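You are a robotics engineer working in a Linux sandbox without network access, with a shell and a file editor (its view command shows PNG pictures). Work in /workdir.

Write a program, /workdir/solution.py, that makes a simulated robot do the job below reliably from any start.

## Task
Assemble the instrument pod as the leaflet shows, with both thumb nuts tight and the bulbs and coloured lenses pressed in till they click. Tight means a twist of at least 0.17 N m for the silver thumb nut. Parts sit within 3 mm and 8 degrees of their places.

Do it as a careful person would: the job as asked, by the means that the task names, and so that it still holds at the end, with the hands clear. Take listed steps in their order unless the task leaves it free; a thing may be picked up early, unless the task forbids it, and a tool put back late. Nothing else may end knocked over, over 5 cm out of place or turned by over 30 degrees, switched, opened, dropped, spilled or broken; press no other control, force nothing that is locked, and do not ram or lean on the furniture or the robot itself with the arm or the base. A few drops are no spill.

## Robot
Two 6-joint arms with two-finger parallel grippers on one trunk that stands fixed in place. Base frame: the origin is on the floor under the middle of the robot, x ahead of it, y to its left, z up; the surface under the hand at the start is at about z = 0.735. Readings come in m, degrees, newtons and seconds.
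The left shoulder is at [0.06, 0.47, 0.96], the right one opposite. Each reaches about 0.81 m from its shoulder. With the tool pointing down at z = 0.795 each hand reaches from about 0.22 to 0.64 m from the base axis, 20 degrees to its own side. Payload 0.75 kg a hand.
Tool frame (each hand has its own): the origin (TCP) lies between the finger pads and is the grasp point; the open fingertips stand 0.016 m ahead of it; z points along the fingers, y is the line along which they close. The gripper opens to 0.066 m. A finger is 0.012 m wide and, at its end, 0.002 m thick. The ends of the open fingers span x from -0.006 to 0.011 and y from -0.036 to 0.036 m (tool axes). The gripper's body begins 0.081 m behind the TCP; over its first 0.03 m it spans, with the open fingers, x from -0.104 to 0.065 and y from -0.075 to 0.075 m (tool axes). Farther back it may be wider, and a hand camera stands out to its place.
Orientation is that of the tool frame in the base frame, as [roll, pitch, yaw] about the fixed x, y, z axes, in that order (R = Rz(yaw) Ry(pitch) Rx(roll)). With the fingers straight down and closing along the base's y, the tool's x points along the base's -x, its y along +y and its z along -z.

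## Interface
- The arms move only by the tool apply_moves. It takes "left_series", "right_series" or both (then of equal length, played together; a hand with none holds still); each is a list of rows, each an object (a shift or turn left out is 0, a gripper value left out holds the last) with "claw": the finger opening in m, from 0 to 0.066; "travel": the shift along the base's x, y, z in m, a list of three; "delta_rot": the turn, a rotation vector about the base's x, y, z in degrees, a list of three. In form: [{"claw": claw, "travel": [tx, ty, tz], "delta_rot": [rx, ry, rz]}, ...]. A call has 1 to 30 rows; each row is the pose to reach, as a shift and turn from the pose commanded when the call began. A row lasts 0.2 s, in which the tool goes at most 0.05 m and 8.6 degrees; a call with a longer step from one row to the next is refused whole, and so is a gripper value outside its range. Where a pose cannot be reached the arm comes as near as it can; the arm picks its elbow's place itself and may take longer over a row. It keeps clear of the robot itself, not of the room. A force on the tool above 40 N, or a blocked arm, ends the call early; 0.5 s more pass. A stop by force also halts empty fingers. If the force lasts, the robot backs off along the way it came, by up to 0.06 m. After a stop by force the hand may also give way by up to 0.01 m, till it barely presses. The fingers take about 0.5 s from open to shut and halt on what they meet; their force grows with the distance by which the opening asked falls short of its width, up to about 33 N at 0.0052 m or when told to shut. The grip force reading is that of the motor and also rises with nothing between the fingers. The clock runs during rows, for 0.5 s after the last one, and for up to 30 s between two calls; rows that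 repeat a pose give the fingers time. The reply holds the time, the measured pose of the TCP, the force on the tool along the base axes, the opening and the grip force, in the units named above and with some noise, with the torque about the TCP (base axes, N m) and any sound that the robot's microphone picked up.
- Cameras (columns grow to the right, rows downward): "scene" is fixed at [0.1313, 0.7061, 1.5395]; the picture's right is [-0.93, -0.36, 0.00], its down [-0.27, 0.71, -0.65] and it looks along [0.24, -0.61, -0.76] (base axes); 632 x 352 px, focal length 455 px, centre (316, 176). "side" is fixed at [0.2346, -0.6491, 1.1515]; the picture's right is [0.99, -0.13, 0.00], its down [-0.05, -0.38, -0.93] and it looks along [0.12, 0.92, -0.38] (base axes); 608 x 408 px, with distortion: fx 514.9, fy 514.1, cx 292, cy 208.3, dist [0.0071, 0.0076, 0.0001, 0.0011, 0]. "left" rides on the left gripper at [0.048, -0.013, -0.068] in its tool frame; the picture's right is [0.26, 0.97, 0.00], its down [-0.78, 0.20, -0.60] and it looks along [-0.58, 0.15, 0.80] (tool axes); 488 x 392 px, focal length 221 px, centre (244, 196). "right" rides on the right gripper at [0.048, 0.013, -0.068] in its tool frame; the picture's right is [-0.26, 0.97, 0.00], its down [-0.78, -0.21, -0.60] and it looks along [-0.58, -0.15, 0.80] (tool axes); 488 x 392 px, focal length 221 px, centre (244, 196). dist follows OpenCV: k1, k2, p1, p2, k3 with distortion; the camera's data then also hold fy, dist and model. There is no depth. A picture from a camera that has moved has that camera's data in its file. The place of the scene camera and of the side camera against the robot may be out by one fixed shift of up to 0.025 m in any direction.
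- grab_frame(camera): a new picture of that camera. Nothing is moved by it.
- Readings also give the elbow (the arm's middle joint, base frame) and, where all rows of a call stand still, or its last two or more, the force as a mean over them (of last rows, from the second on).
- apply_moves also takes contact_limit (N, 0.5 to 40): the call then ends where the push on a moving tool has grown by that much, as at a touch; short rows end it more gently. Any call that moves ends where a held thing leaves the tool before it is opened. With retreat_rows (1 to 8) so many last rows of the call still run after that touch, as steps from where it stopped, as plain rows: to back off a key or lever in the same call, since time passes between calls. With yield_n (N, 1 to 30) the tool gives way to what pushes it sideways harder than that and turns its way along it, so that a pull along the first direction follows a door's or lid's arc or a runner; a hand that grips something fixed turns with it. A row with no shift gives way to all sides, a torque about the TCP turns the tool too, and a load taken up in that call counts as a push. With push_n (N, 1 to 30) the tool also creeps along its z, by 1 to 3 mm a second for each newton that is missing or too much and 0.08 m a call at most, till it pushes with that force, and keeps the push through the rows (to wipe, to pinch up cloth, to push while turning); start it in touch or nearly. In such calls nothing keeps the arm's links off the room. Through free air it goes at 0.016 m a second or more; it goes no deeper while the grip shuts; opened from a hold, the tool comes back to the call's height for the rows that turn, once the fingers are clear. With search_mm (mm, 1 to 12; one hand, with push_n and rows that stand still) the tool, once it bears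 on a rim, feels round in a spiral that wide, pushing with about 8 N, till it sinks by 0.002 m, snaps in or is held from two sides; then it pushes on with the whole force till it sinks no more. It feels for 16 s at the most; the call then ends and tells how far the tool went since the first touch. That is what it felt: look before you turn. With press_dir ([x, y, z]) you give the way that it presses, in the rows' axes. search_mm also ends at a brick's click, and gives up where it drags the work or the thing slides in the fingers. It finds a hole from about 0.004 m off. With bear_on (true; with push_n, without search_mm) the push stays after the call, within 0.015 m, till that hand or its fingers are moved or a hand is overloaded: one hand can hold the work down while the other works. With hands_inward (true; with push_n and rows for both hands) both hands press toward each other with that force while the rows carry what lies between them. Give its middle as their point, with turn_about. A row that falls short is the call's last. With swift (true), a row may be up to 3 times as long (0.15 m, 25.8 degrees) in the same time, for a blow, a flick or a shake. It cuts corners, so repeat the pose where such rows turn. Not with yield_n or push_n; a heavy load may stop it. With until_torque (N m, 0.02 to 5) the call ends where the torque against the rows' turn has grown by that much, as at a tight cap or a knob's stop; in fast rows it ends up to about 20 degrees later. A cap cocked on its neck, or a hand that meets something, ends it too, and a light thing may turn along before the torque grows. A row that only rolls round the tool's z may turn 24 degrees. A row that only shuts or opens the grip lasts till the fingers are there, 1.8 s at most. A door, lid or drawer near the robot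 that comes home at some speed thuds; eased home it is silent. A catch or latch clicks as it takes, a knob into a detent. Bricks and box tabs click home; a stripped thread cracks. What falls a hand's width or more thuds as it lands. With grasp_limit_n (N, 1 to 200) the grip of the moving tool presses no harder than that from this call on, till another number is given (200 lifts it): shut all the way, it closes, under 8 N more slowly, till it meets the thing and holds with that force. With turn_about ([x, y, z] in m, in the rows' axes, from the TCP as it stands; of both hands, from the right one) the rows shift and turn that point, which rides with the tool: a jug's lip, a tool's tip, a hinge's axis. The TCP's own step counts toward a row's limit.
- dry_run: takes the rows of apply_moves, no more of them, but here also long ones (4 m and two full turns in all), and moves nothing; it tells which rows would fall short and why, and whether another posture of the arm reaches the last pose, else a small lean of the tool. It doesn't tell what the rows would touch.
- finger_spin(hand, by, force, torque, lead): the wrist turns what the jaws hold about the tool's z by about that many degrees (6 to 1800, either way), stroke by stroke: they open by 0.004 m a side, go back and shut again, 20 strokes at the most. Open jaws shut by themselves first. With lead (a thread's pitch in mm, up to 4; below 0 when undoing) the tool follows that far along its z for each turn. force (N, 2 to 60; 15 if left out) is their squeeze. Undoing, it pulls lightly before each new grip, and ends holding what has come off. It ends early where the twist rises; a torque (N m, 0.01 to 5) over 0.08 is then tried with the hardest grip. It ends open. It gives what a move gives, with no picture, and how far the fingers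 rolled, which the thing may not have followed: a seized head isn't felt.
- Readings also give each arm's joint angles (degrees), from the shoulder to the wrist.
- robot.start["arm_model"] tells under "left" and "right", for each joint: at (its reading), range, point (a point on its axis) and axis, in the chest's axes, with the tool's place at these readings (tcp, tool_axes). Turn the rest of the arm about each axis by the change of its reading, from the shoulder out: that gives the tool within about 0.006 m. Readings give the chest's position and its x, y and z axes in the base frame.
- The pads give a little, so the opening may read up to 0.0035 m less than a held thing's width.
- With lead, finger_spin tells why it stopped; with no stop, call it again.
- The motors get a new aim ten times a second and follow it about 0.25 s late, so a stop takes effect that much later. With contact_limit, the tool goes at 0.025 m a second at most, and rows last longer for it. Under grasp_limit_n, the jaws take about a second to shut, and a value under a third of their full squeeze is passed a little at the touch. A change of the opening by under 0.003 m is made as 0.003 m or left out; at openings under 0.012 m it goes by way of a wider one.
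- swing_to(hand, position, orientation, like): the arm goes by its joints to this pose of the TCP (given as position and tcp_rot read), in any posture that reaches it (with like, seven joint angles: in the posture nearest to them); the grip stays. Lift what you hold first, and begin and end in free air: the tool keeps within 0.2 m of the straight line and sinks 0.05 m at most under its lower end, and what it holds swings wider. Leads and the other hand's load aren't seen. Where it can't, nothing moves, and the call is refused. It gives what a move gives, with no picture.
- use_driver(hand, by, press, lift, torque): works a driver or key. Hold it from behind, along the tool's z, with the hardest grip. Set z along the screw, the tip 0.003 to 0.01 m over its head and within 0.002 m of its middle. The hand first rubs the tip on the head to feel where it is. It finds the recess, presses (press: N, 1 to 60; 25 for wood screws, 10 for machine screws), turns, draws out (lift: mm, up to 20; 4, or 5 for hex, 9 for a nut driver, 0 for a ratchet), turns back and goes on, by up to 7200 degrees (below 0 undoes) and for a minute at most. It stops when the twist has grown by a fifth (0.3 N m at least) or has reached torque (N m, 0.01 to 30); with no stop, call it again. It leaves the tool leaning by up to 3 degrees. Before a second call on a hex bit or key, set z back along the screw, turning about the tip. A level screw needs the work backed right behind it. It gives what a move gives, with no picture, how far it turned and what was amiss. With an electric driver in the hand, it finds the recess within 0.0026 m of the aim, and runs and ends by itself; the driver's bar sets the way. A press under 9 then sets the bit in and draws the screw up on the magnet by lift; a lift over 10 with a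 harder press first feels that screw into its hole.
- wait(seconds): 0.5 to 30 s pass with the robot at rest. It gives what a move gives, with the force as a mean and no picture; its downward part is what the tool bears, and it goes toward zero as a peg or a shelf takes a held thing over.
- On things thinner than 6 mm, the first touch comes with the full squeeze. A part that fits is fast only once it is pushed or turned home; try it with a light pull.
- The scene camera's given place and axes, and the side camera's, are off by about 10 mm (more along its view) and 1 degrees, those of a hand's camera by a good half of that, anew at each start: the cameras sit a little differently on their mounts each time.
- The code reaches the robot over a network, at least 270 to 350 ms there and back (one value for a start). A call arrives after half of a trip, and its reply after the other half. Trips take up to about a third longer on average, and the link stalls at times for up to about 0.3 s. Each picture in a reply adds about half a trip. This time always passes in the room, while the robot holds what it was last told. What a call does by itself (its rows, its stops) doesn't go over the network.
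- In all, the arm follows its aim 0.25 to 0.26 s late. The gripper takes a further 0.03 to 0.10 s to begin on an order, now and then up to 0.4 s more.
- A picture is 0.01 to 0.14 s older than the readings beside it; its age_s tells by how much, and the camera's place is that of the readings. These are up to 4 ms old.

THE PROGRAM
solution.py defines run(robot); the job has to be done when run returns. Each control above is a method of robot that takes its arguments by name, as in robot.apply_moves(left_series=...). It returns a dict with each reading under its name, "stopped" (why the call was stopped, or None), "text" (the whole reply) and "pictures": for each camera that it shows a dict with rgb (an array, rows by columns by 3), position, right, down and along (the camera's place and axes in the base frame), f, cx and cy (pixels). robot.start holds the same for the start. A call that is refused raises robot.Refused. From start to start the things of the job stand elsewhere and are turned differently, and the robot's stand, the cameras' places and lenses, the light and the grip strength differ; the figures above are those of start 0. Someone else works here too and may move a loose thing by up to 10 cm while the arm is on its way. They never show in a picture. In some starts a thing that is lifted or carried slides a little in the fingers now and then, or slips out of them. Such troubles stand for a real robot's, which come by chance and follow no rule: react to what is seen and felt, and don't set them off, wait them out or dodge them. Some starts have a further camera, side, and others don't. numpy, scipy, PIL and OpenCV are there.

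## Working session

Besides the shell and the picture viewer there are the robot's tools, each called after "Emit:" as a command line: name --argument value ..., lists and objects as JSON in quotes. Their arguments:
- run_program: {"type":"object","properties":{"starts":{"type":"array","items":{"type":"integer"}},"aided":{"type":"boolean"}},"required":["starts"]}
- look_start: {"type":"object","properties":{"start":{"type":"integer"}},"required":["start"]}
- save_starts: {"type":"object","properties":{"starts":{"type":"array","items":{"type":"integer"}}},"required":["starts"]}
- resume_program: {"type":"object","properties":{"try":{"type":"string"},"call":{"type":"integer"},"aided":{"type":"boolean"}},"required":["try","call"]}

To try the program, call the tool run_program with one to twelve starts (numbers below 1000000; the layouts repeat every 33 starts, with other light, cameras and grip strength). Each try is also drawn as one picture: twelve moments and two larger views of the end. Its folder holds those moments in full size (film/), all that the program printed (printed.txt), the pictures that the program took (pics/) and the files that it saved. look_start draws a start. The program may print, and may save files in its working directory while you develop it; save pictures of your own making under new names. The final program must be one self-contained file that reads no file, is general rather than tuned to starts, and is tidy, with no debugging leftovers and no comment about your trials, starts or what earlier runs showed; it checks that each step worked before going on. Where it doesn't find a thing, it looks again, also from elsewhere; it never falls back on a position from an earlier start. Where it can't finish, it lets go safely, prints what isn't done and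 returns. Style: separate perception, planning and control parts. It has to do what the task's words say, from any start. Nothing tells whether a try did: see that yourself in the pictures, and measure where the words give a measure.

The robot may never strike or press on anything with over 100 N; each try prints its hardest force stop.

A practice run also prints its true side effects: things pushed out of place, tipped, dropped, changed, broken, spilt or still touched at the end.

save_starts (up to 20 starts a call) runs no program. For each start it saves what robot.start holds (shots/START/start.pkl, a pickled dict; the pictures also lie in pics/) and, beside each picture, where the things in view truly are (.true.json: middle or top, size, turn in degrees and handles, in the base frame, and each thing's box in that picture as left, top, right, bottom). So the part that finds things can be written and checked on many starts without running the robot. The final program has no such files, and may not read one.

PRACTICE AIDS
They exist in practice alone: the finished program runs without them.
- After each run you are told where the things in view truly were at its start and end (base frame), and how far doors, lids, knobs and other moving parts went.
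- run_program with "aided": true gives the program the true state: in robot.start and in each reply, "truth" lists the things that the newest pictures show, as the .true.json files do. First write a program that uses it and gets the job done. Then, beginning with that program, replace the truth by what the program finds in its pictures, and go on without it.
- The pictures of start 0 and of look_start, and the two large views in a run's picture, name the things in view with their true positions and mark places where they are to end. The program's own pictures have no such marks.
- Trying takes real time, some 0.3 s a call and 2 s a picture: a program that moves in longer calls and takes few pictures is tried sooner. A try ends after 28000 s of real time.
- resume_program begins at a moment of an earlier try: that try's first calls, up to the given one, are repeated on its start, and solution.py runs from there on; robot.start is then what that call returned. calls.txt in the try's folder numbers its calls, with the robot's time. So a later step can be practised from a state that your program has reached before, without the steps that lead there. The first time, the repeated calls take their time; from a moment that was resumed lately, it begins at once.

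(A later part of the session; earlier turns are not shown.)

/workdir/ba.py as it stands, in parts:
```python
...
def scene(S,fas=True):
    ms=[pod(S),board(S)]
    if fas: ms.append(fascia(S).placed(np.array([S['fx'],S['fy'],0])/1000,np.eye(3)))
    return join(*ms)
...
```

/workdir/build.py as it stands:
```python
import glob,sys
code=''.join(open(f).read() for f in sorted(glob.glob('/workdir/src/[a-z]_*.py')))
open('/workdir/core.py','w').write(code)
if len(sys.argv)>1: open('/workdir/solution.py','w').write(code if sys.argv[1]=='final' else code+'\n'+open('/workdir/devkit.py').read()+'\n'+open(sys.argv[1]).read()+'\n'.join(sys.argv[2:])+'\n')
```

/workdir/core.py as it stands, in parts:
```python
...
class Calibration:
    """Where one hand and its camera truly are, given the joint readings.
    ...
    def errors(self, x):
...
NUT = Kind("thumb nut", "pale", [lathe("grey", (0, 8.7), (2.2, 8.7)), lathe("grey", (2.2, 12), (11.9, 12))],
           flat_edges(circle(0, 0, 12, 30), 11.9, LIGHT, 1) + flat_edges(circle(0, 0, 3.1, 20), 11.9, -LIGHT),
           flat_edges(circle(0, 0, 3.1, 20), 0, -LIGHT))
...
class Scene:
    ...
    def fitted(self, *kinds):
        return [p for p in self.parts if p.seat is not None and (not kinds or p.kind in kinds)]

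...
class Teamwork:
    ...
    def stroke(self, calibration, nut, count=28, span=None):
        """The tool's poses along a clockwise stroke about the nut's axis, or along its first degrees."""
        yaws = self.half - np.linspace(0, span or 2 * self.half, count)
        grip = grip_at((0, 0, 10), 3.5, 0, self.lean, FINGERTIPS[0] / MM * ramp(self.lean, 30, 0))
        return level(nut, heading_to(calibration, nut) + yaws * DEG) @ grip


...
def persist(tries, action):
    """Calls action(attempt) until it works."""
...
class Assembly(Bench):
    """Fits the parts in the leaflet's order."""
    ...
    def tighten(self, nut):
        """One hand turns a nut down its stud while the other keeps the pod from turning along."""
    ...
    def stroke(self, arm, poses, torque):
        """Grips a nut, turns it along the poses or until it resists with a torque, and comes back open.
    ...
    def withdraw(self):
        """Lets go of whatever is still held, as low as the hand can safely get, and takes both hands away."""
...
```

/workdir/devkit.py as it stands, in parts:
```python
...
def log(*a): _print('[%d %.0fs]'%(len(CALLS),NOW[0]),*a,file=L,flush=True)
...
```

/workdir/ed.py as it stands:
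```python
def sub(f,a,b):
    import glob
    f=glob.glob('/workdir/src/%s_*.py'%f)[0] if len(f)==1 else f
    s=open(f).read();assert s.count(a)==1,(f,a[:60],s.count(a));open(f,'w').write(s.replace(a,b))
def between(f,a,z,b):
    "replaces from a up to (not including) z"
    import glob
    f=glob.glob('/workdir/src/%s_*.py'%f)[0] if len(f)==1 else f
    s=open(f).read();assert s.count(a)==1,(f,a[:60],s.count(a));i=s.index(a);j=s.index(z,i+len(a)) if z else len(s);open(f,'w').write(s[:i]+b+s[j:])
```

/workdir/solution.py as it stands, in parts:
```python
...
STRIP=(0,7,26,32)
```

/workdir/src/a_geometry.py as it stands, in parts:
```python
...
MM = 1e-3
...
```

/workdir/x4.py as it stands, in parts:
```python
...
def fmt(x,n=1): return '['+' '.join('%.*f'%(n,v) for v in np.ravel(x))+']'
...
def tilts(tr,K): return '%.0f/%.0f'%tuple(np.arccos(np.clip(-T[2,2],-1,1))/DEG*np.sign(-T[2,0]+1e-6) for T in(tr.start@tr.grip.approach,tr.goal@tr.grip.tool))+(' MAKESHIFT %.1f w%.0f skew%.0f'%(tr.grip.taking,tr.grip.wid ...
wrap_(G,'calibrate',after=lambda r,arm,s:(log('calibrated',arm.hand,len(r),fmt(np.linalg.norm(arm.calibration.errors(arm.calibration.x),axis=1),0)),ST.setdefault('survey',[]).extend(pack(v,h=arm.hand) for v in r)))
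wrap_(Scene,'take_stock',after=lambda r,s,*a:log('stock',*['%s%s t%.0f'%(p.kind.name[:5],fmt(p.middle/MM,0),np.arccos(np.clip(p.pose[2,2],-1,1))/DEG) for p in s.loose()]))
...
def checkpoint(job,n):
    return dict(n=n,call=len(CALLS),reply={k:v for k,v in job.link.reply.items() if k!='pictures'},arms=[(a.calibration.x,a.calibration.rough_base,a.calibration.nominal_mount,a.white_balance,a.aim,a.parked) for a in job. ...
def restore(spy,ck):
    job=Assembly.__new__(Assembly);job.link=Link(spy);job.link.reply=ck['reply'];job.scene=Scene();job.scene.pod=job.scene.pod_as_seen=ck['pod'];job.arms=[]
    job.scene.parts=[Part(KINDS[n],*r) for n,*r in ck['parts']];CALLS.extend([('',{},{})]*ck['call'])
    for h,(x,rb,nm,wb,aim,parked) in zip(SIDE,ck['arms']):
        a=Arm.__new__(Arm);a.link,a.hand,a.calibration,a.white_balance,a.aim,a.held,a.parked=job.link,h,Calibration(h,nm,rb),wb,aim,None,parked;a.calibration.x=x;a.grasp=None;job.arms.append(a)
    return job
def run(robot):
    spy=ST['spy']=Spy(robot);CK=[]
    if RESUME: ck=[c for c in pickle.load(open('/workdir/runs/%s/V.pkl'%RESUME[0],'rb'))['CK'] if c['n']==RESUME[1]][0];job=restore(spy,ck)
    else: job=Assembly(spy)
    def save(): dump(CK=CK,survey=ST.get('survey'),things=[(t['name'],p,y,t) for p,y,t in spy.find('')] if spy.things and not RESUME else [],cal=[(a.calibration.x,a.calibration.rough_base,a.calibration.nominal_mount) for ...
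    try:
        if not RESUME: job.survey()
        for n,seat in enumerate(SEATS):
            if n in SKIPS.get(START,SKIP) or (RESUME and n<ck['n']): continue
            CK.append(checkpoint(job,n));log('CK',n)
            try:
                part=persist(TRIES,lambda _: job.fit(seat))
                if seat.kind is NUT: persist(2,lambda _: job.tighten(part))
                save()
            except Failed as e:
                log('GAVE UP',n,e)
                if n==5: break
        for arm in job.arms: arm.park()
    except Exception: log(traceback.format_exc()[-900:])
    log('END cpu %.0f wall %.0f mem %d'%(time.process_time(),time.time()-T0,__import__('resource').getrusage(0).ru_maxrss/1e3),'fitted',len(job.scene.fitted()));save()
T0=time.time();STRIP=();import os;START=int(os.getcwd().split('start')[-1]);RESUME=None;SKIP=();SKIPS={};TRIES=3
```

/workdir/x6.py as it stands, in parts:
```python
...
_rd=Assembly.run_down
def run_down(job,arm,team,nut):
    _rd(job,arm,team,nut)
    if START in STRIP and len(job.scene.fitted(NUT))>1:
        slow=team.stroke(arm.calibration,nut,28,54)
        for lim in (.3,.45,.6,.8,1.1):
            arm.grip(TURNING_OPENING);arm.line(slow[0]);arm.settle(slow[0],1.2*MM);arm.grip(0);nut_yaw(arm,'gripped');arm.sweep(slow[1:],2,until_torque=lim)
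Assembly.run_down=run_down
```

```bash
cd /workdir; cat src/f_planning.py
```

```text
# ======================================================================================
# Planning: room for the hand
# ======================================================================================

HAND_BODY = [box_corners((-28, 34), (-76, 76), (-112, -70)), box_corners((20, 66), (-28, 28), (-92, -60)),
             box_corners((-106, -20), (-24, 24), (-152, -98)), box_corners((-36, 36), (-36, 36), (-235, -110))]
BODY_FACES = [faces(corners) for corners in HAND_BODY]
FINGER_FACES = faces(FINGER_HULL * MM)
HAND_BALLS = np.array([(3, 35, 10, 8), (3, -35, 10, 8), (3, 42, -30, 24), (3, -42, -30, 24), (3, 45, -90, 34),
                       (3, -45, -90, 34), (45, 0, -78, 36), (-78, 0, -125, 34), (0, 0, -140, 40), (0, 0, -190, 40)]) * MM
KEEP_OUT_FRONT = 0.177
STAND_NORMALS = turn(2, np.linspace(0, 90, 6) * DEG)[:, :2, 0].T
ARM_GAP = 0.02


def wall(outline, bottom, top):
    """Points (m) on an upright wall that follows an outline (mm)."""
    return np.vstack([np.c_[outline[0], np.full(len(outline[0]), z)] for z in np.arange(top, bottom, -9.0)]) * MM


def lattice(x, y, z, step):
    return np.array(list(itertools.product(*(np.arange(a, b + 1, step) for a, b in (x, y, z))))) * MM


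def fixed_obstacles():
    """The racks, the board's edge, and the room taken by the leaflet and the things at the table's ends."""
    leaflet = lattice((0, 0), (-330, 330), (20, 280), 22)
    leaflet[:, 0] = 0.215 + 0.5 * leaflet[:, 2]
    racks = [wall(rounded_box(x, y, *RACK_HALF, 1, 3), 2, 10) for x, y, _ in RACKS]
    return np.vstack([*racks, wall(rounded_box(*BOARD, 1, 3), -1, 0), leaflet,
                      lattice((60, 330), (440, 530), (40, 130), 30), lattice((200, 350), (-510, -420), (20, 110), 30)])


FIXED_OBSTACLES = fixed_obstacles()


def clearance(poses, opening, obstacles):
    """Least distance of the fingers and of the hand's body from the obstacles or the floor, for each pose."""
    poses = np.asarray(poses).reshape(-1, 4, 4)
    result = np.zeros((2, len(poses)))
    middles = poses[:, :3, 3] - 0.1 * poses[:, :3, 2]
    near = np.all((obstacles > middles.min(0) - 0.17) & (obstacles < middles.max(0) + 0.17), 1)
    points = np.c_[obstacles[near], np.ones(near.sum())].astype(np.float32).T
    for k, T in enumerate(poses):
        local = inv(T).astype(np.float32) @ points
        local = local[:, (abs(local[0] + 0.02) < 0.11) & (abs(local[1]) < 0.1) & (abs(local[2] + 0.1) < 0.14)]
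        body = min((F @ local).max(0).min(initial=1) for F in BODY_FACES)
        local[1] = abs(local[1]) - opening / 2
        fingers = (FINGER_FACES @ local).max(0).min(initial=1)
        for row, (room, corners) in enumerate(((fingers, finger_corners(opening)), (body, HAND_BODY))):
            corners = carry(T, np.vstack(corners))
            result[row, k] = min(room, (corners[:, 2] - floor_height(corners)).min())
    return result


def arm_balls(hand, q):
    """The middles of balls round the hand and the forearm, in the robot's frame."""
    frames = joint_frames(hand, q)
    elbow, wrist, tool = frames[2][..., None, :3, 3], frames[3][..., None, :3, 3], frames[-1]
    return np.concatenate([placed(tool, HAND_BALLS[:, :3]), wrist + (elbow - wrist) * np.linspace(0.2, 1, 5)[:, None]], -2)


def arms_apart(balls, others):
    """For each posture of one arm, its least distance from the other arm in any of its postures."""
    radii = np.r_[HAND_BALLS[:, 3], [0.05] * 5]
    distances = cdist(balls.reshape(-1, 3), others.reshape(-1, 3)) - np.resize(radii, others.size // 3)
    return (distances.min(1).reshape(balls.shape[:-1]) - radii).min(-1)


def stand_room(tools, front, opening):
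    """Distance of the hand from the edge of the robot's stand, for tool poses in the arm's frame."""
    return np.min([((placed(tools, corners)[..., ::2] - (front, STAND_TOP + 3 * MM)) @ STAND_NORMALS).min(-2).max(-1)
                   for corners in (*finger_corners(opening), *HAND_BODY)], 0)


def body_room(calibration, q, opening):
    """Room to spare between the hand and the robot itself: truly, and by the readings, which the robot goes by."""
    read, true = forward(calibration.hand, q), inv(calibration.base()) @ calibration.tool(q)
    around = placed(read, HAND_BALLS[:, :3]) - shoulder(calibration.hand)
    around[..., 2] = np.maximum(around[..., 2] - 0.05, 0)
    return np.min([stand_room(read, KEEP_OUT_FRONT, opening), stand_room(true, calibration.stand_front + 2 * MM, opening),
                   (np.linalg.norm(around, axis=-1) - 0.112 - HAND_BALLS[:, 3]).min(-1)], 0)


def strain(calibration, q, opening, spare=0.0):
    """How awkward postures are: near a limit, the straight elbow or wrist, or the robot. Inf if impossible."""
    margin = np.minimum(q - JOINT_LIMITS[:, 0], JOINT_LIMITS[:, 1] - q).min(-1)
    stretch, bend, room = q[..., 2], abs(calibration.wrist_bend(q)), np.zeros(margin.shape)
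    possible = (margin > 4 * DEG) & (stretch > 22 * DEG) & (bend > 10 * DEG)
    room[possible] = body_room(calibration, q[possible], opening) - spare
    cost = (ramp(margin, 25 * DEG, 4 * DEG) ** 2 + 3 * ramp(stretch, 55 * DEG, 22 * DEG) ** 2
            + 3 * ramp(bend, 35 * DEG, 10 * DEG) ** 2 + 2 * ramp(room, 0.025, 0) ** 2)
    return np.where(room > 0, cost, np.inf)


def postures(calibration, poses, opening, lift=0.0, spare=0.0):
    """For each pose the easier of the arm's two postures, and its strain there and on a lift from there."""
    options = []
    for bend in (1, -1):
        q = [calibration.joints(shift(h * Z) @ poses, bend) for h in sorted({0.0, lift})]
        steady = abs(q[-1] - q[0]).max(-1) < 45 * DEG
        cost = np.max([strain(calibration, p, opening, spare) for p in q], 0)
        options.append((q[0], np.where(steady, cost + 0.3 * ramp(abs(q[0][..., 3]), 60 * DEG, 170 * DEG), np.inf)))
    (q_a, cost_a), (q_b, cost_b) = options
    return np.where((cost_a <= cost_b)[..., None], q_a, q_b), np.minimum(cost_a, cost_b)


def heading_to(calibration, point):
    d = point - calibration.shoulder()
    return np.arctan2(d[1], d[0])


def viewpoints(calibration, start, target, distance, yaw, tilt, opening, load):
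    """Postures, the best first, in which the camera sees the target clear of the fingers and the stand.

    The yaw is counted from the arm's own heading to the target.
    """
    yaws, tilts = (a.ravel() * DEG for a in np.meshgrid(np.arange(-40, 41, 10), np.arange(-30, 31, 5)))
    spot = carry(calibration.mount(), distance * unit(np.array([0, -0.36, 1])))
    poses = tool_pose(target, heading_to(calibration, target) + yaw + yaws, tilt + tilts) @ shift(-spot)
    poses = shift(np.maximum(SAFE_HEIGHT - lowest(poses, opening, load), 0)[:, None] * Z) @ poses
    q, cost = postures(calibration, poses, opening, spare=0.012)
    cost = 0.3 * cost + (yaws / (25 * DEG)) ** 2 + (tilts / (15 * DEG)) ** 2
    cost += 0.2 * np.nan_to_num(abs(q - start).max(1))
    if target[2] < SAFE_HEIGHT:
        cost[calibration.past_stand((poses @ calibration.mount())[:, :3, 3], target) < 0.01] = np.inf
    order = np.argsort(cost)[:25]
    return q[order[np.isfinite(cost[order])]]


def lowest(poses, opening, load):
    """Height of the lowest point of the hand and its load (corners in the tool frame)."""
    corners = np.vstack([*finger_corners(opening), *HAND_BODY, load])
    return (poses[..., 2, :3] @ corners.T).min(-1) + poses[..., 2, 3]


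def overhead(pose, opening, load):
    """The pose straight above the given one at which the hand and its load pass over everything."""
    return shift(max(SAFE_HEIGHT - lowest(pose, opening, load), 0) * Z) @ pose


def with_crossings(stops):
    """Adds two stops wherever the wrist passes through straight, between which only the wrist bends."""
    result = stops[:1]
    for a, b in zip(stops, stops[1:]):
        if a[4] * b[4] < 0:
            middle = a + (b - a) * a[4] / (a[4] - b[4])
            result += [middle + np.sign(q[4]) * 4 * DEG * np.eye(6)[4] for q in (a, b)]
        result.append(b)
    return result


def route(calibration, start, goal, opening, load, other_arm):
    """Joint waypoints between which the hand and its load stay in free air; None if there are none."""
    floor = min(SAFE_HEIGHT, *lowest(calibration.tool(np.array([start, goal])), opening, load)) - 4 * MM
    for retreat in (0, 0.15, 0.3, 0.6, 1):
        ends = [q + retreat * (TUCKED - q) * (0, 1, 1, 0, 0, 0) for q in (start, goal)]
        stops = [start, *ends, goal] if retreat else [start, goal]
        stops = with_crossings(stops) if len(load) else stops
        path = np.vstack([np.linspace(a, b, 2 + int(abs(b - a).max() / (6 * DEG))) for a, b in zip(stops, stops[1:])])
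        poses, room = calibration.tool(path), body_room(calibration, path, opening)
        apart = arms_apart(arm_balls(calibration.hand, path), other_arm)
        if (lowest(poses, opening, load).min() >= floor and room.min() >= min(room[0], room[-1], 0.012) - 2 * MM
                and apart.min() >= min(apart[0], ARM_GAP) and clearance(poses, opening, TALL_OBSTACLES).min() > 0.012):
            return stops[1:]
    return None


# ======================================================================================
# Planning: which hand takes a part how, and where it is set down on the way if need be
# ======================================================================================

FINGERTIPS = np.array([3.6, 0, 15.6]) * MM
SAFE_HEIGHT = 0.068
TUCKED = np.array([0, -15, 110, 0, 0, 0]) * DEG
TALL_OBSTACLES = FIXED_OBSTACLES[FIXED_OBSTACLES[:, 2] > 0.015]
SPINS = turn(2, np.arange(0, 360, 15) * DEG)
APPROACH = 0.07
STOP_COST = 1.5
NUT_WIDTH = 24.5 * MM


@dataclass(eq=False)
class Grip:
    """A way to hold a part: the tool's pose in its frame, its width there, and the costs of taking and fitting it so.

    The open hand comes down at the approach pose; if that is askew, the part lines up as the fingers shut.
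    """
    tool: np.ndarray
    approach: np.ndarray
    width: float
    taking: float
    fitting: float = np.inf


@dataclass
class Handling:
    """The grips for a kind of part, makeshift ones for tight spots, how it can rest on a level top, and its weight."""
    grips: list
    makeshifts: list
    rests: list
    weight: float


def grip_at(point, bite, azimuth=0, pitch=0, aside=0):
    """The tool's pose in a part's frame when the fingertips reach past a point by the bite (mm, degrees)."""
    return tool_pose(np.array(point) * MM, azimuth * DEG, pitch * DEG) @ shift(np.array([aside, 0, bite]) * MM - FINGERTIPS)


def fitting_grips(point, bite, width, azimuths, pitches):
    """At the seat the camera should look down on the part, which it does at a negative pitch."""
    return [Grip(*[grip_at(point, bite, azimuth, pitch)] * 2, width, 0,
                 0.3 * ((pitch + 15) / 45) ** 2 + 2 * ramp(pitch, 0, 30) if abs(pitch) <= 55 else np.inf)
            for azimuth in azimuths for pitch in pitches]


def makeshifts_across(heights, bites, width, pitches, skews=(0,), cost=0.6):
    """Grips across a part's axis; the shallower and the more askew, the less sure."""
    grips = []
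    for z, bite, pitch, skew in itertools.product(heights, bites, pitches, skews):
        tool = grip_at((0, 0, z), bite, 0, pitch)
        grips.append(Grip(tool, shift(z * MM * Z) @ turn(0, skew * DEG) @ shift(-z * MM * Z) @ tool, width,
                          cost + 0.3 * (bites[0] - bite) + abs(skew) / 30))
    return grips


def makeshifts_along(kind, bites):
    """Grips from end to end."""
    return [Grip(*[shift(kind.middle) @ turn(0, np.pi / 2) @ grip_at(0 * Z, bite, azimuth, 0, aside)] * 2, kind.height,
                 0.8 + 0.3 * (bites[0] - bite) + abs(aside) / 6)
            for azimuth in (0, 180) for bite in bites for aside in (0, 3, -3)]


def peg_handling(kind):
    """Fingers that shut on the stem may catch the head's rim instead, so that grip's width lies between the two."""
    head, pitches = 2 * kind.radius, np.r_[-142.5:-44:7.5, 45:143:7.5]
    by_stem = makeshifts_across((0,), (2, 0.5), head - 2.4 * MM, pitches[abs(pitches) > 90], cost=2.2)
    return Handling(fitting_grips((0, 0, 14.5), 2, head, [0], np.arange(-150, 151, 7.5)),
                    makeshifts_across((10, 16), (2, 0.5), head, pitches, (0, 20, -20, 40, -40)) + by_stem
                    + makeshifts_along(kind, (2.5, 1)), [kind.lying], 0.05)


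def gauge_handling(kind, bite, weight):
    width, azimuths = 2 * kind.radius, np.arange(0, 360, 15)
    return Handling(fitting_grips((0, 0, 26), bite, width, azimuths, np.arange(-45, 46, 15)), [], [np.eye(4)], weight)


HANDLING = {
    **{kind: peg_handling(kind) for kind in (BULB, *LENSES.values())},
    GAUGES[0]: gauge_handling(GAUGES[0], 7, 1.0),
    GAUGES[1]: gauge_handling(GAUGES[1], 11, 0.5),
    NUT: Handling(fitting_grips((0, 0, 8), 3.5, NUT_WIDTH, [0], np.arange(-135, 136, 7.5)),
                  makeshifts_across((9, 11.5), (3, 1.5), NUT_WIDTH, np.arange(-135, 136, 3.75))
                  + makeshifts_across((4.5,), (3, 1.5), NUT_WIDTH, np.r_[-135:-89:7.5, 90:136:7.5])
                  + makeshifts_along(NUT, (-2, -5)), [np.eye(4), NUT.lying], 0.3),
    FASCIA: Handling(fitting_grips((*BAR[:2], 25), 3, 2 * BAR[3] * MM, [0, 180], np.arange(-45, 46, 7.5)), [],
                     [np.eye(4)], 1.0),
}


def pod_skin():
    studs = [wall(circle(x, y, r, 8), bottom, top) for x, y in STUDS for r, bottom, top in ((3, 30, 50), (6, 5, 30))]
    rings = [wall(circle(0, y, outer - 1, 50), 11, 11.7) for y, _, outer in GAUGE_RINGS]
    sockets = [wall(circle(x, y, 7, 14), 10, SOCKET_TOP) for x, y in SOCKETS]
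    rim = [wall(rounded_box(0, 0, 43 - d, 112 - d, 27 - d, 3), bottom, POD_RIM) for d, bottom in ((0, 2), (3, 17))]
    return np.vstack([*studs, *rings, *sockets, *rim, lattice((-36, 36), (-100, 100), (3, 3), 6)])


POD_SKIN = pod_skin()


def obstacles_for(scene, part):
    """Points on everything but the given part."""
    return np.vstack([FIXED_OBSTACLES, carry(scene.pod, POD_SKIN),
                      *(carry(p.pose, p.kind.skin) for p in scene.parts if p is not part)])


def roomy_opening(tool, width, obstacles, graze):
    """The opening with which the hand best comes down to a pose and leaves it, and the cost of the tightness."""
    poses = shift(np.outer((0, 0.07, 0.15, 0.4, 1), APPROACH * Z)) @ tool
    best = (np.inf, None)
    for spare, cost in ((12 * MM, 0), (18 * MM, 0.2), (8 * MM, 0.3), (5 * MM, 1.2)):
        opening = min(width + spare, MAX_OPENING)
        if cost < best[0]:
            fingers, body = clearance(poses, opening, obstacles).min(1)
            if fingers > -graze and body > 3 * MM - graze:
                best = min(best, (cost + 4 * ramp(fingers, 1.2 * MM, -1.2 * MM) + ramp(body, 10 * MM, 0), opening))
    return best


def likeness(poses, other):
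    """1 where poses equal another, falling to 0 at some 30 degrees or 4 cm from it."""
    return ramp(np.linalg.norm((poses - other) * (1, 1, 1, 20), axis=(1, 2)), 0.8, 0)


class Sites:
    """The costs of having each hand, with each grip, at some poses of a part. A round part is gripped at any spin.

    Where a part is to be taken from, the hand may also lean sideways and brush what is beside it. Poses like those
    in which a hand has failed before (misses, for each hand) cost more.
    """

    def __init__(self, calibrations, kind, grips, poses, obstacles, misses, taking=False):
        self.kind, self.grips, self.poses, self.obstacles, self.taking = kind, grips, poses, obstacles, taking
        self.ways = (SPINS[:1] if kind.keyed else SPINS) @ np.array([grip.approach if taking else grip.tool
                                                                     for grip in grips])[:, None]
        roll, rise = (np.einsum("pi,gsi->pgs", poses[:, 2, :3], self.ways[..., :3, axis]) for axis in (1, 2))
        usable = np.argwhere((abs(roll) < (0.6 if taking else 0.1)) & (-rise > np.cos(61 * DEG)))
        self.costs = np.full((len(calibrations), *roll.shape), np.inf, np.float32)
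        opening = min(grips[0].width + 12 * MM, MAX_OPENING)
        for batch in np.array_split(usable, 1 + len(usable) // 4000):
            pose, grip, spin = batch.T
            tools = poses[pose] @ self.ways[grip, spin]
            awkward = 0.8 * (1 + tools[:, 2, 2]) + 2 * abs(tools[:, 2, 1]) + [taking * grips[g].taking for g in grip]
            for cost, calibration, missed in zip(self.costs, calibrations, misses):
                cost[pose, grip, spin] = (postures(calibration, tools, opening, APPROACH)[1] + awkward
                                          + sum(2 * likeness(tools, miss) for miss in missed))
        self.best = self.costs.min(-1)
        self.openings = {}

    def confirm(self, hand, pose, grip):
        """Adds the cost of tightness to the best spin; says whether that had been done already."""
        spin = self.costs[hand, pose, grip].argmin()
        if (pose, grip, spin) in self.openings:
            return True
        obstacles = np.vstack([self.obstacles, carry(self.poses[pose], self.kind.skin)])
        cost, self.openings[pose, grip, spin] = roomy_opening(self.poses[pose] @ self.ways[grip, spin],
                                                              self.grips[grip].width, obstacles, self.taking * 1.2 * MM)
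        self.costs[:, pose, grip, spin] += cost
        self.best[:, pose, grip] = self.costs[:, pose, grip].min(-1)
        return False

    def best_grips(self, count):
        found = []
        while len(found) < count and np.isfinite(self.best).any():
            hand, pose, grip = np.unravel_index(self.best.argmin(), self.best.shape)
            if self.confirm(hand, pose, grip):
                found.append(self.grips[grip])
                self.best[..., grip] = np.inf
        return found

    def choice(self, hand, pose, grip):
        """The part's pose, spun to suit the grip, and the opening."""
        spin = self.costs[hand, pose, grip].argmin()
        return self.poses[pose] @ SPINS[spin], self.openings[pose, grip, spin]


def resting_places(kind, obstacles):
    """Poses in which a part can be set down in the open, and the costs of their crowding."""
    low = cKDTree(obstacles[obstacles[:, 2] > 0.5 * MM][:, :2])
    spots = lattice((-100, 140), (-260, 260), (0, 0), 20 if kind is FASCIA else 40)
    poses = np.array([level(p, yaw) @ rest for rest in HANDLING[kind].rests for p in spots
                      for yaw in np.arange(0, 360 if kind.keyed or rest[2, 2] < 0.5 else 1, 30) * DEG])
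    points = placed(poses, kind.skin[::max(1, len(kind.skin) // 150)])
    room = low.query(points[..., :2], distance_upper_bound=0.05)[0].min(1)
    return poses[room > 0.012], ramp(room[room > 0.012], 0.03, 0.012)


@dataclass
class Transfer:
    """One carry of a part: the hand by index, the grip, and the part's poses and the openings at both ends."""
    hand: int
    grip: Grip
    start: np.ndarray
    opening: float
    goal: np.ndarray
    release: float
    final: bool
    cost: float


def cheapest_chain(start, finish, bias, least_stops, rests=None, crowding=0):
    """The first carry of the cheapest chain from the start to the finish, with up to two stops at the rests.

    Without a start, the part is held already.
    """
    grips = finish.grips
    while True:
        values, stops = [finish.best[:, 0] + [grip.fitting for grip in grips]], []
        for _ in range(2 if rests else 0):
            onward = (rests.best + values[-1][:, None] + [np.inf if grip.taking else 0 for grip in grips])
            onward = onward.transpose(1, 0, 2).reshape(len(rests.poses), -1)
            via = rests.best + (onward.min(1) + crowding + STOP_COST)[:, None]
            stops.append((via.argmin(1), onward.argmin(1)))
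            values.append(via.min(1))
        total = (start.best[:, 0] if start else 0) + bias + np.array(values)
        total[:least_stops] = np.inf
        if not np.isfinite(total.min()):
            return None
        legs, hand, grip = np.unravel_index(total.argmin(), total.shape)
        chain, holder = [], (hand, grip)
        for place_for, holder_for in reversed(stops[:legs]):
            place = place_for[holder]
            chain.append((rests, holder[0], place, holder[1]))
            holder = divmod(holder_for[place], len(grips))
            chain.append((rests, holder[0], place, holder[1]))
        chain.append((finish, holder[0], 0, holder[1]))
        if (not start or start.confirm(hand, 0, grip)) and all([sites.confirm(*key) for sites, *key in chain]):
            first = start.choice(hand, 0, grip) if start else (None, None)
            return Transfer(hand, grips[grip], *first, *chain[0][0].choice(*chain[0][1:]), legs == 0, total.min())


def plan_transfer(calibrations, part, seat, obstacles, misses, bias, held=None):
    """The first carry on a part's way to its seat. bias is a cost for each hand; held is the grip, if it is held.

    A gauge that has toppled is stood on the board first, where its dial shows how it is turned.
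    """
    kind, pose = part.kind, part.pose
    least_stops = int(kind.keyed and pose[2, 2] < 0.5)

    def sites(grips, poses, taking=False):
        return Sites(calibrations, kind, grips, poses, obstacles, misses, taking)

    def chain(grips, *rests):
        first = np.where([held in (None, grip) for grip in grips], np.array(bias)[:, None], np.inf)
        start = None if held else sites(grips, pose[None], True)
        return cheapest_chain(start, sites(grips, seat[None]), first, least_stops, *rests)

    handling = HANDLING[kind]
    transfer = chain(handling.grips)
    if transfer is None or transfer.cost > STOP_COST + 1:
        grips = handling.grips
        if handling.makeshifts and not held:
            grips = grips + sites(handling.makeshifts, pose[None], True).best_grips(6)
        places, crowding = resting_places(kind, obstacles)
        transfer = chain(grips, sites(grips, places), crowding)
    if transfer is None:
        raise Failed(f"no way was found to bring the {kind.name} to its place")
    return transfer


# ======================================================================================
# Planning: pressing with shut fingers, and turning a nut while the other hand holds the pod down
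# ======================================================================================

TURNING_OPENING = 0.036
BRACE_SPOTS = np.array([(x * side, y, COVER) for side in (1, -1) for x, y in (
    (22, 92), (30, 78), (35, 20), (30, -30), (31, -53), (28, -75), (22, -92))]) * MM


def plan_press(calibration, spots, spot_costs, other_arm, obstacles):
    """The cost and the best pose in which shut fingers press down on one of some spots, clear of the other arm."""
    index, yaws, tilts = (a.ravel() for a in np.meshgrid(np.arange(len(spots)), np.arange(-90, 91, 15) * DEG,
                                                         np.arange(-45, 46, 7.5) * DEG))
    lower_edge = FINGERTIPS + np.clip(tilts / (15 * DEG), -1, 1)[:, None] * 4.5 * MM * X
    poses = tool_pose(spots[index], heading_to(calibration, spots[0]) + yaws, tilts) @ shift(-lower_edge)
    q, cost = postures(calibration, poses, 0, 0.035)
    usable = np.flatnonzero(np.isfinite(cost + spot_costs[index]))
    if len(usable):
        apart = arms_apart(arm_balls(calibration.hand, q[usable]), other_arm)
        cost = (cost + spot_costs[index] + tilts ** 2 + 0.1 * yaws ** 2)[usable]
        cost += np.where(apart > ARM_GAP + 5 * MM, 3 * ramp(apart, 0.06, ARM_GAP) ** 2, np.inf)
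        raised = obstacles[obstacles[:, 2] > spots[0, 2] + 2 * MM]
        for k in np.argsort(cost)[:min(60, np.isfinite(cost).sum())]:
            pose = poses[usable[k]]
            if clearance(pose, 0, raised)[0, 0] > 3 * MM and clearance(pose, 0, obstacles)[1, 0] > 8 * MM:
                return cost[k], pose
    return np.inf, None


@dataclass
class Teamwork:
    """The hand that turns a nut, by index, its lean and half its stroke (degrees), and the other hand's pose."""
    hand: int
    lean: float
    half: float
    brace: np.ndarray = None

    def stroke(self, calibration, nut, count=28, span=None):
        """The tool's poses along a clockwise stroke about the nut's axis, or along its first degrees."""
        yaws = self.half - np.linspace(0, span or 2 * self.half, count)
        grip = grip_at((0, 0, 10), 3.5, 0, self.lean, FINGERTIPS[0] / MM * ramp(self.lean, 30, 0))
        return level(nut, heading_to(calibration, nut) + yaws * DEG) @ grip


def plan_teamwork(calibrations, pod, nut, obstacles):
    """The best way for the two hands to tighten the nut at a place. A hand that leans reaches farther."""
    options = []
    for hand, lean, half in itertools.product(range(2), (0, 15, 22, 30, 38, 45), (108, 80, 60, 45, 30)):
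        team, worker = Teamwork(hand, lean, half), calibrations[hand]
        poses = team.stroke(worker, nut, 11)
        q = worker.joints(poses, 1)
        cost = strain(worker, np.vstack([q, worker.joints(shift(0.03 * Z) @ poses[:1], 1)]), TURNING_OPENING).max()
        options.append((cost + lean / 15 + 60 / half, team, poses, q))
    spots = carry(pod, BRACE_SPOTS)
    lever = np.linalg.norm(spots - nut, axis=1)
    for cost, team, poses, q in sorted(options, key=lambda option: option[0]):
        if np.isfinite(cost) and clearance(poses, TURNING_OPENING, obstacles)[1].min() > 6 * MM:
            helper, balls = calibrations[1 - team.hand], arm_balls(calibrations[team.hand].hand, q)
            spot_costs = np.where(lever > 0.06, 3 * ramp(lever, 0.17, 0.05), np.inf)
            team.brace = plan_press(helper, spots, spot_costs, balls, obstacles)[1]
            if team.brace is not None:
                return team
    raise Failed("the hands cannot both get to the pod")
```

```bash
cd /workdir; cat > a.py <<'E'
from ed import *
sub('x4.py',"fmt(np.linalg.norm(arm.calibration.errors(arm.calibration.x),axis=1),0))","fmt(np.linalg.norm(arm.calibration.errors(arm.calibration.x),axis=1),0),'stand %.0f'%(arm.calibration.stand_front/MM))")
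sub('x4.py',"a.white_balance,a.aim,a.parked)","a.white_balance,a.aim,a.parked,a.calibration.stand_front)")
sub('x4.py',"job.arms=[]\n","job.arms=[];job.misses=[[],[]]\n")
sub('x4.py',"for h,(x,rb,nm,wb,aim,parked) in","for h,(x,rb,nm,wb,aim,parked,sf) in")
sub('x4.py',"a.white_balance,a.aim,a.held,a.parked=job.link,h,Calibration(h,nm,rb),wb,aim,None,parked;","a.white_balance,a.held,a.parked=job.link,h,Calibration(h,nm,rb),wb,None,parked;job.link.aims[h]=aim;a.calibration.stand_front=sf;")
sub('x4.py',"CK.append(checkpoint(job,n));log('CK',n)","CK.append(checkpoint(job,n));log('CK',n);job.misses=[[],[]];ST['n']=n")
sub('x4.py',"persist(2,lambda _: job.tighten(part))","persist(3,lambda _: job.tighten(part))")
sub('x4.py',"""                if n==5: break
""","""                if n==5: break
            except Exception:
                log('EXC',traceback.format_exc()[-900:]);job.withdraw()
                if n==5: break
""")
sub('x4.py',"STRIP=();","STRIP=();THUMB=();")
sub('x4.py',"TRIES=3","TRIES=4")
between('x6.py',"def run_down(job,arm,team,nut):","Assembly.run_down=run_down","""def run_down(job,arm,team,nut,brace):
    _rd(job,arm,team,nut,brace)
    if START in STRIP and len(job.scene.fitted(NUT))>1:
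        slow=team.stroke(arm.calibration,nut,24,40)
        for lim in (.25,.3,.36,.45,.6):
            brace();log('STRIP',lim);job.stroke(arm,slow,lim)
_press=Assembly.press
def press(job,arm,tool,most):
    _press(job,arm,tool,6 if START in THUMB and arm.held and ST['n'] in (0,2,8,10) else most)
Assembly.press=press
""")
E
python3 a.py; cat ed.py; tail -15 x6.py; grep -n "def sweep" -A4 x6.py
```

```text
def sub(f,a,b):
    import glob
    f=glob.glob('/workdir/src/%s_*.py'%f)[0] if len(f)==1 else f
    s=open(f).read();assert s.count(a)==1,(f,a[:60],s.count(a));open(f,'w').write(s.replace(a,b))
def between(f,a,z,b):
    "replaces from a up to (not including) z"
    import glob
    f=glob.glob('/workdir/src/%s_*.py'%f)[0] if len(f)==1 else f
    s=open(f).read();assert s.count(a)==1,(f,a[:60],s.count(a));i=s.index(a);j=s.index(z,i+len(a)) if z else len(s);open(f,'w').write(s[:i]+b+s[j:])
    if o and AIDED: nut_yaw(arm,'until %.2f %s from %.0f'%(o['until_torque'],'through' if r else 'STOP',np.arctan2(poses[0][1,1],poses[0][0,1])/DEG))
    return r
Arm.sweep=sweep;AIDED=True
_rd=Assembly.run_down
def run_down(job,arm,team,nut,brace):
    _rd(job,arm,team,nut,brace)
    if START in STRIP and len(job.scene.fitted(NUT))>1:
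        slow=team.stroke(arm.calibration,nut,24,40)
        for lim in (.25,.3,.36,.45,.6):
            brace();log('STRIP',lim);job.stroke(arm,slow,lim)
_press=Assembly.press
def press(job,arm,tool,most):
    _press(job,arm,tool,6 if START in THUMB and arm.held and ST['n'] in (0,2,8,10) else most)
Assembly.press=press
Assembly.run_down=run_down
8:def sweep(arm,poses,push=0.,**o):
9-    r=_sweep(arm,poses,push,**o)
10-    if o and AIDED: nut_yaw(arm,'until %.2f %s from %.0f'%(o['until_torque'],'through' if r else 'STOP',np.arctan2(poses[0][1,1],poses[0][0,1])/DEG))
11-    return r
12-Arm.sweep=sweep;AIDED=True
```

```bash
cd /workdir; python3 build.py x4.py "STRIP=(48,55,56)" "THUMB=(51,54)" && python3 -c "import ast;ast.parse(open('solution.py').read())" && python3 lint.py 2>&1 | grep -v "unused local" | head
```

```text
unused: []
odd attrs: set()
long: [(757, 125), (941, 125), (1252, 121), (1302, 123), (1323, 122), (1449, 124), (2501, 126)] 2555
```

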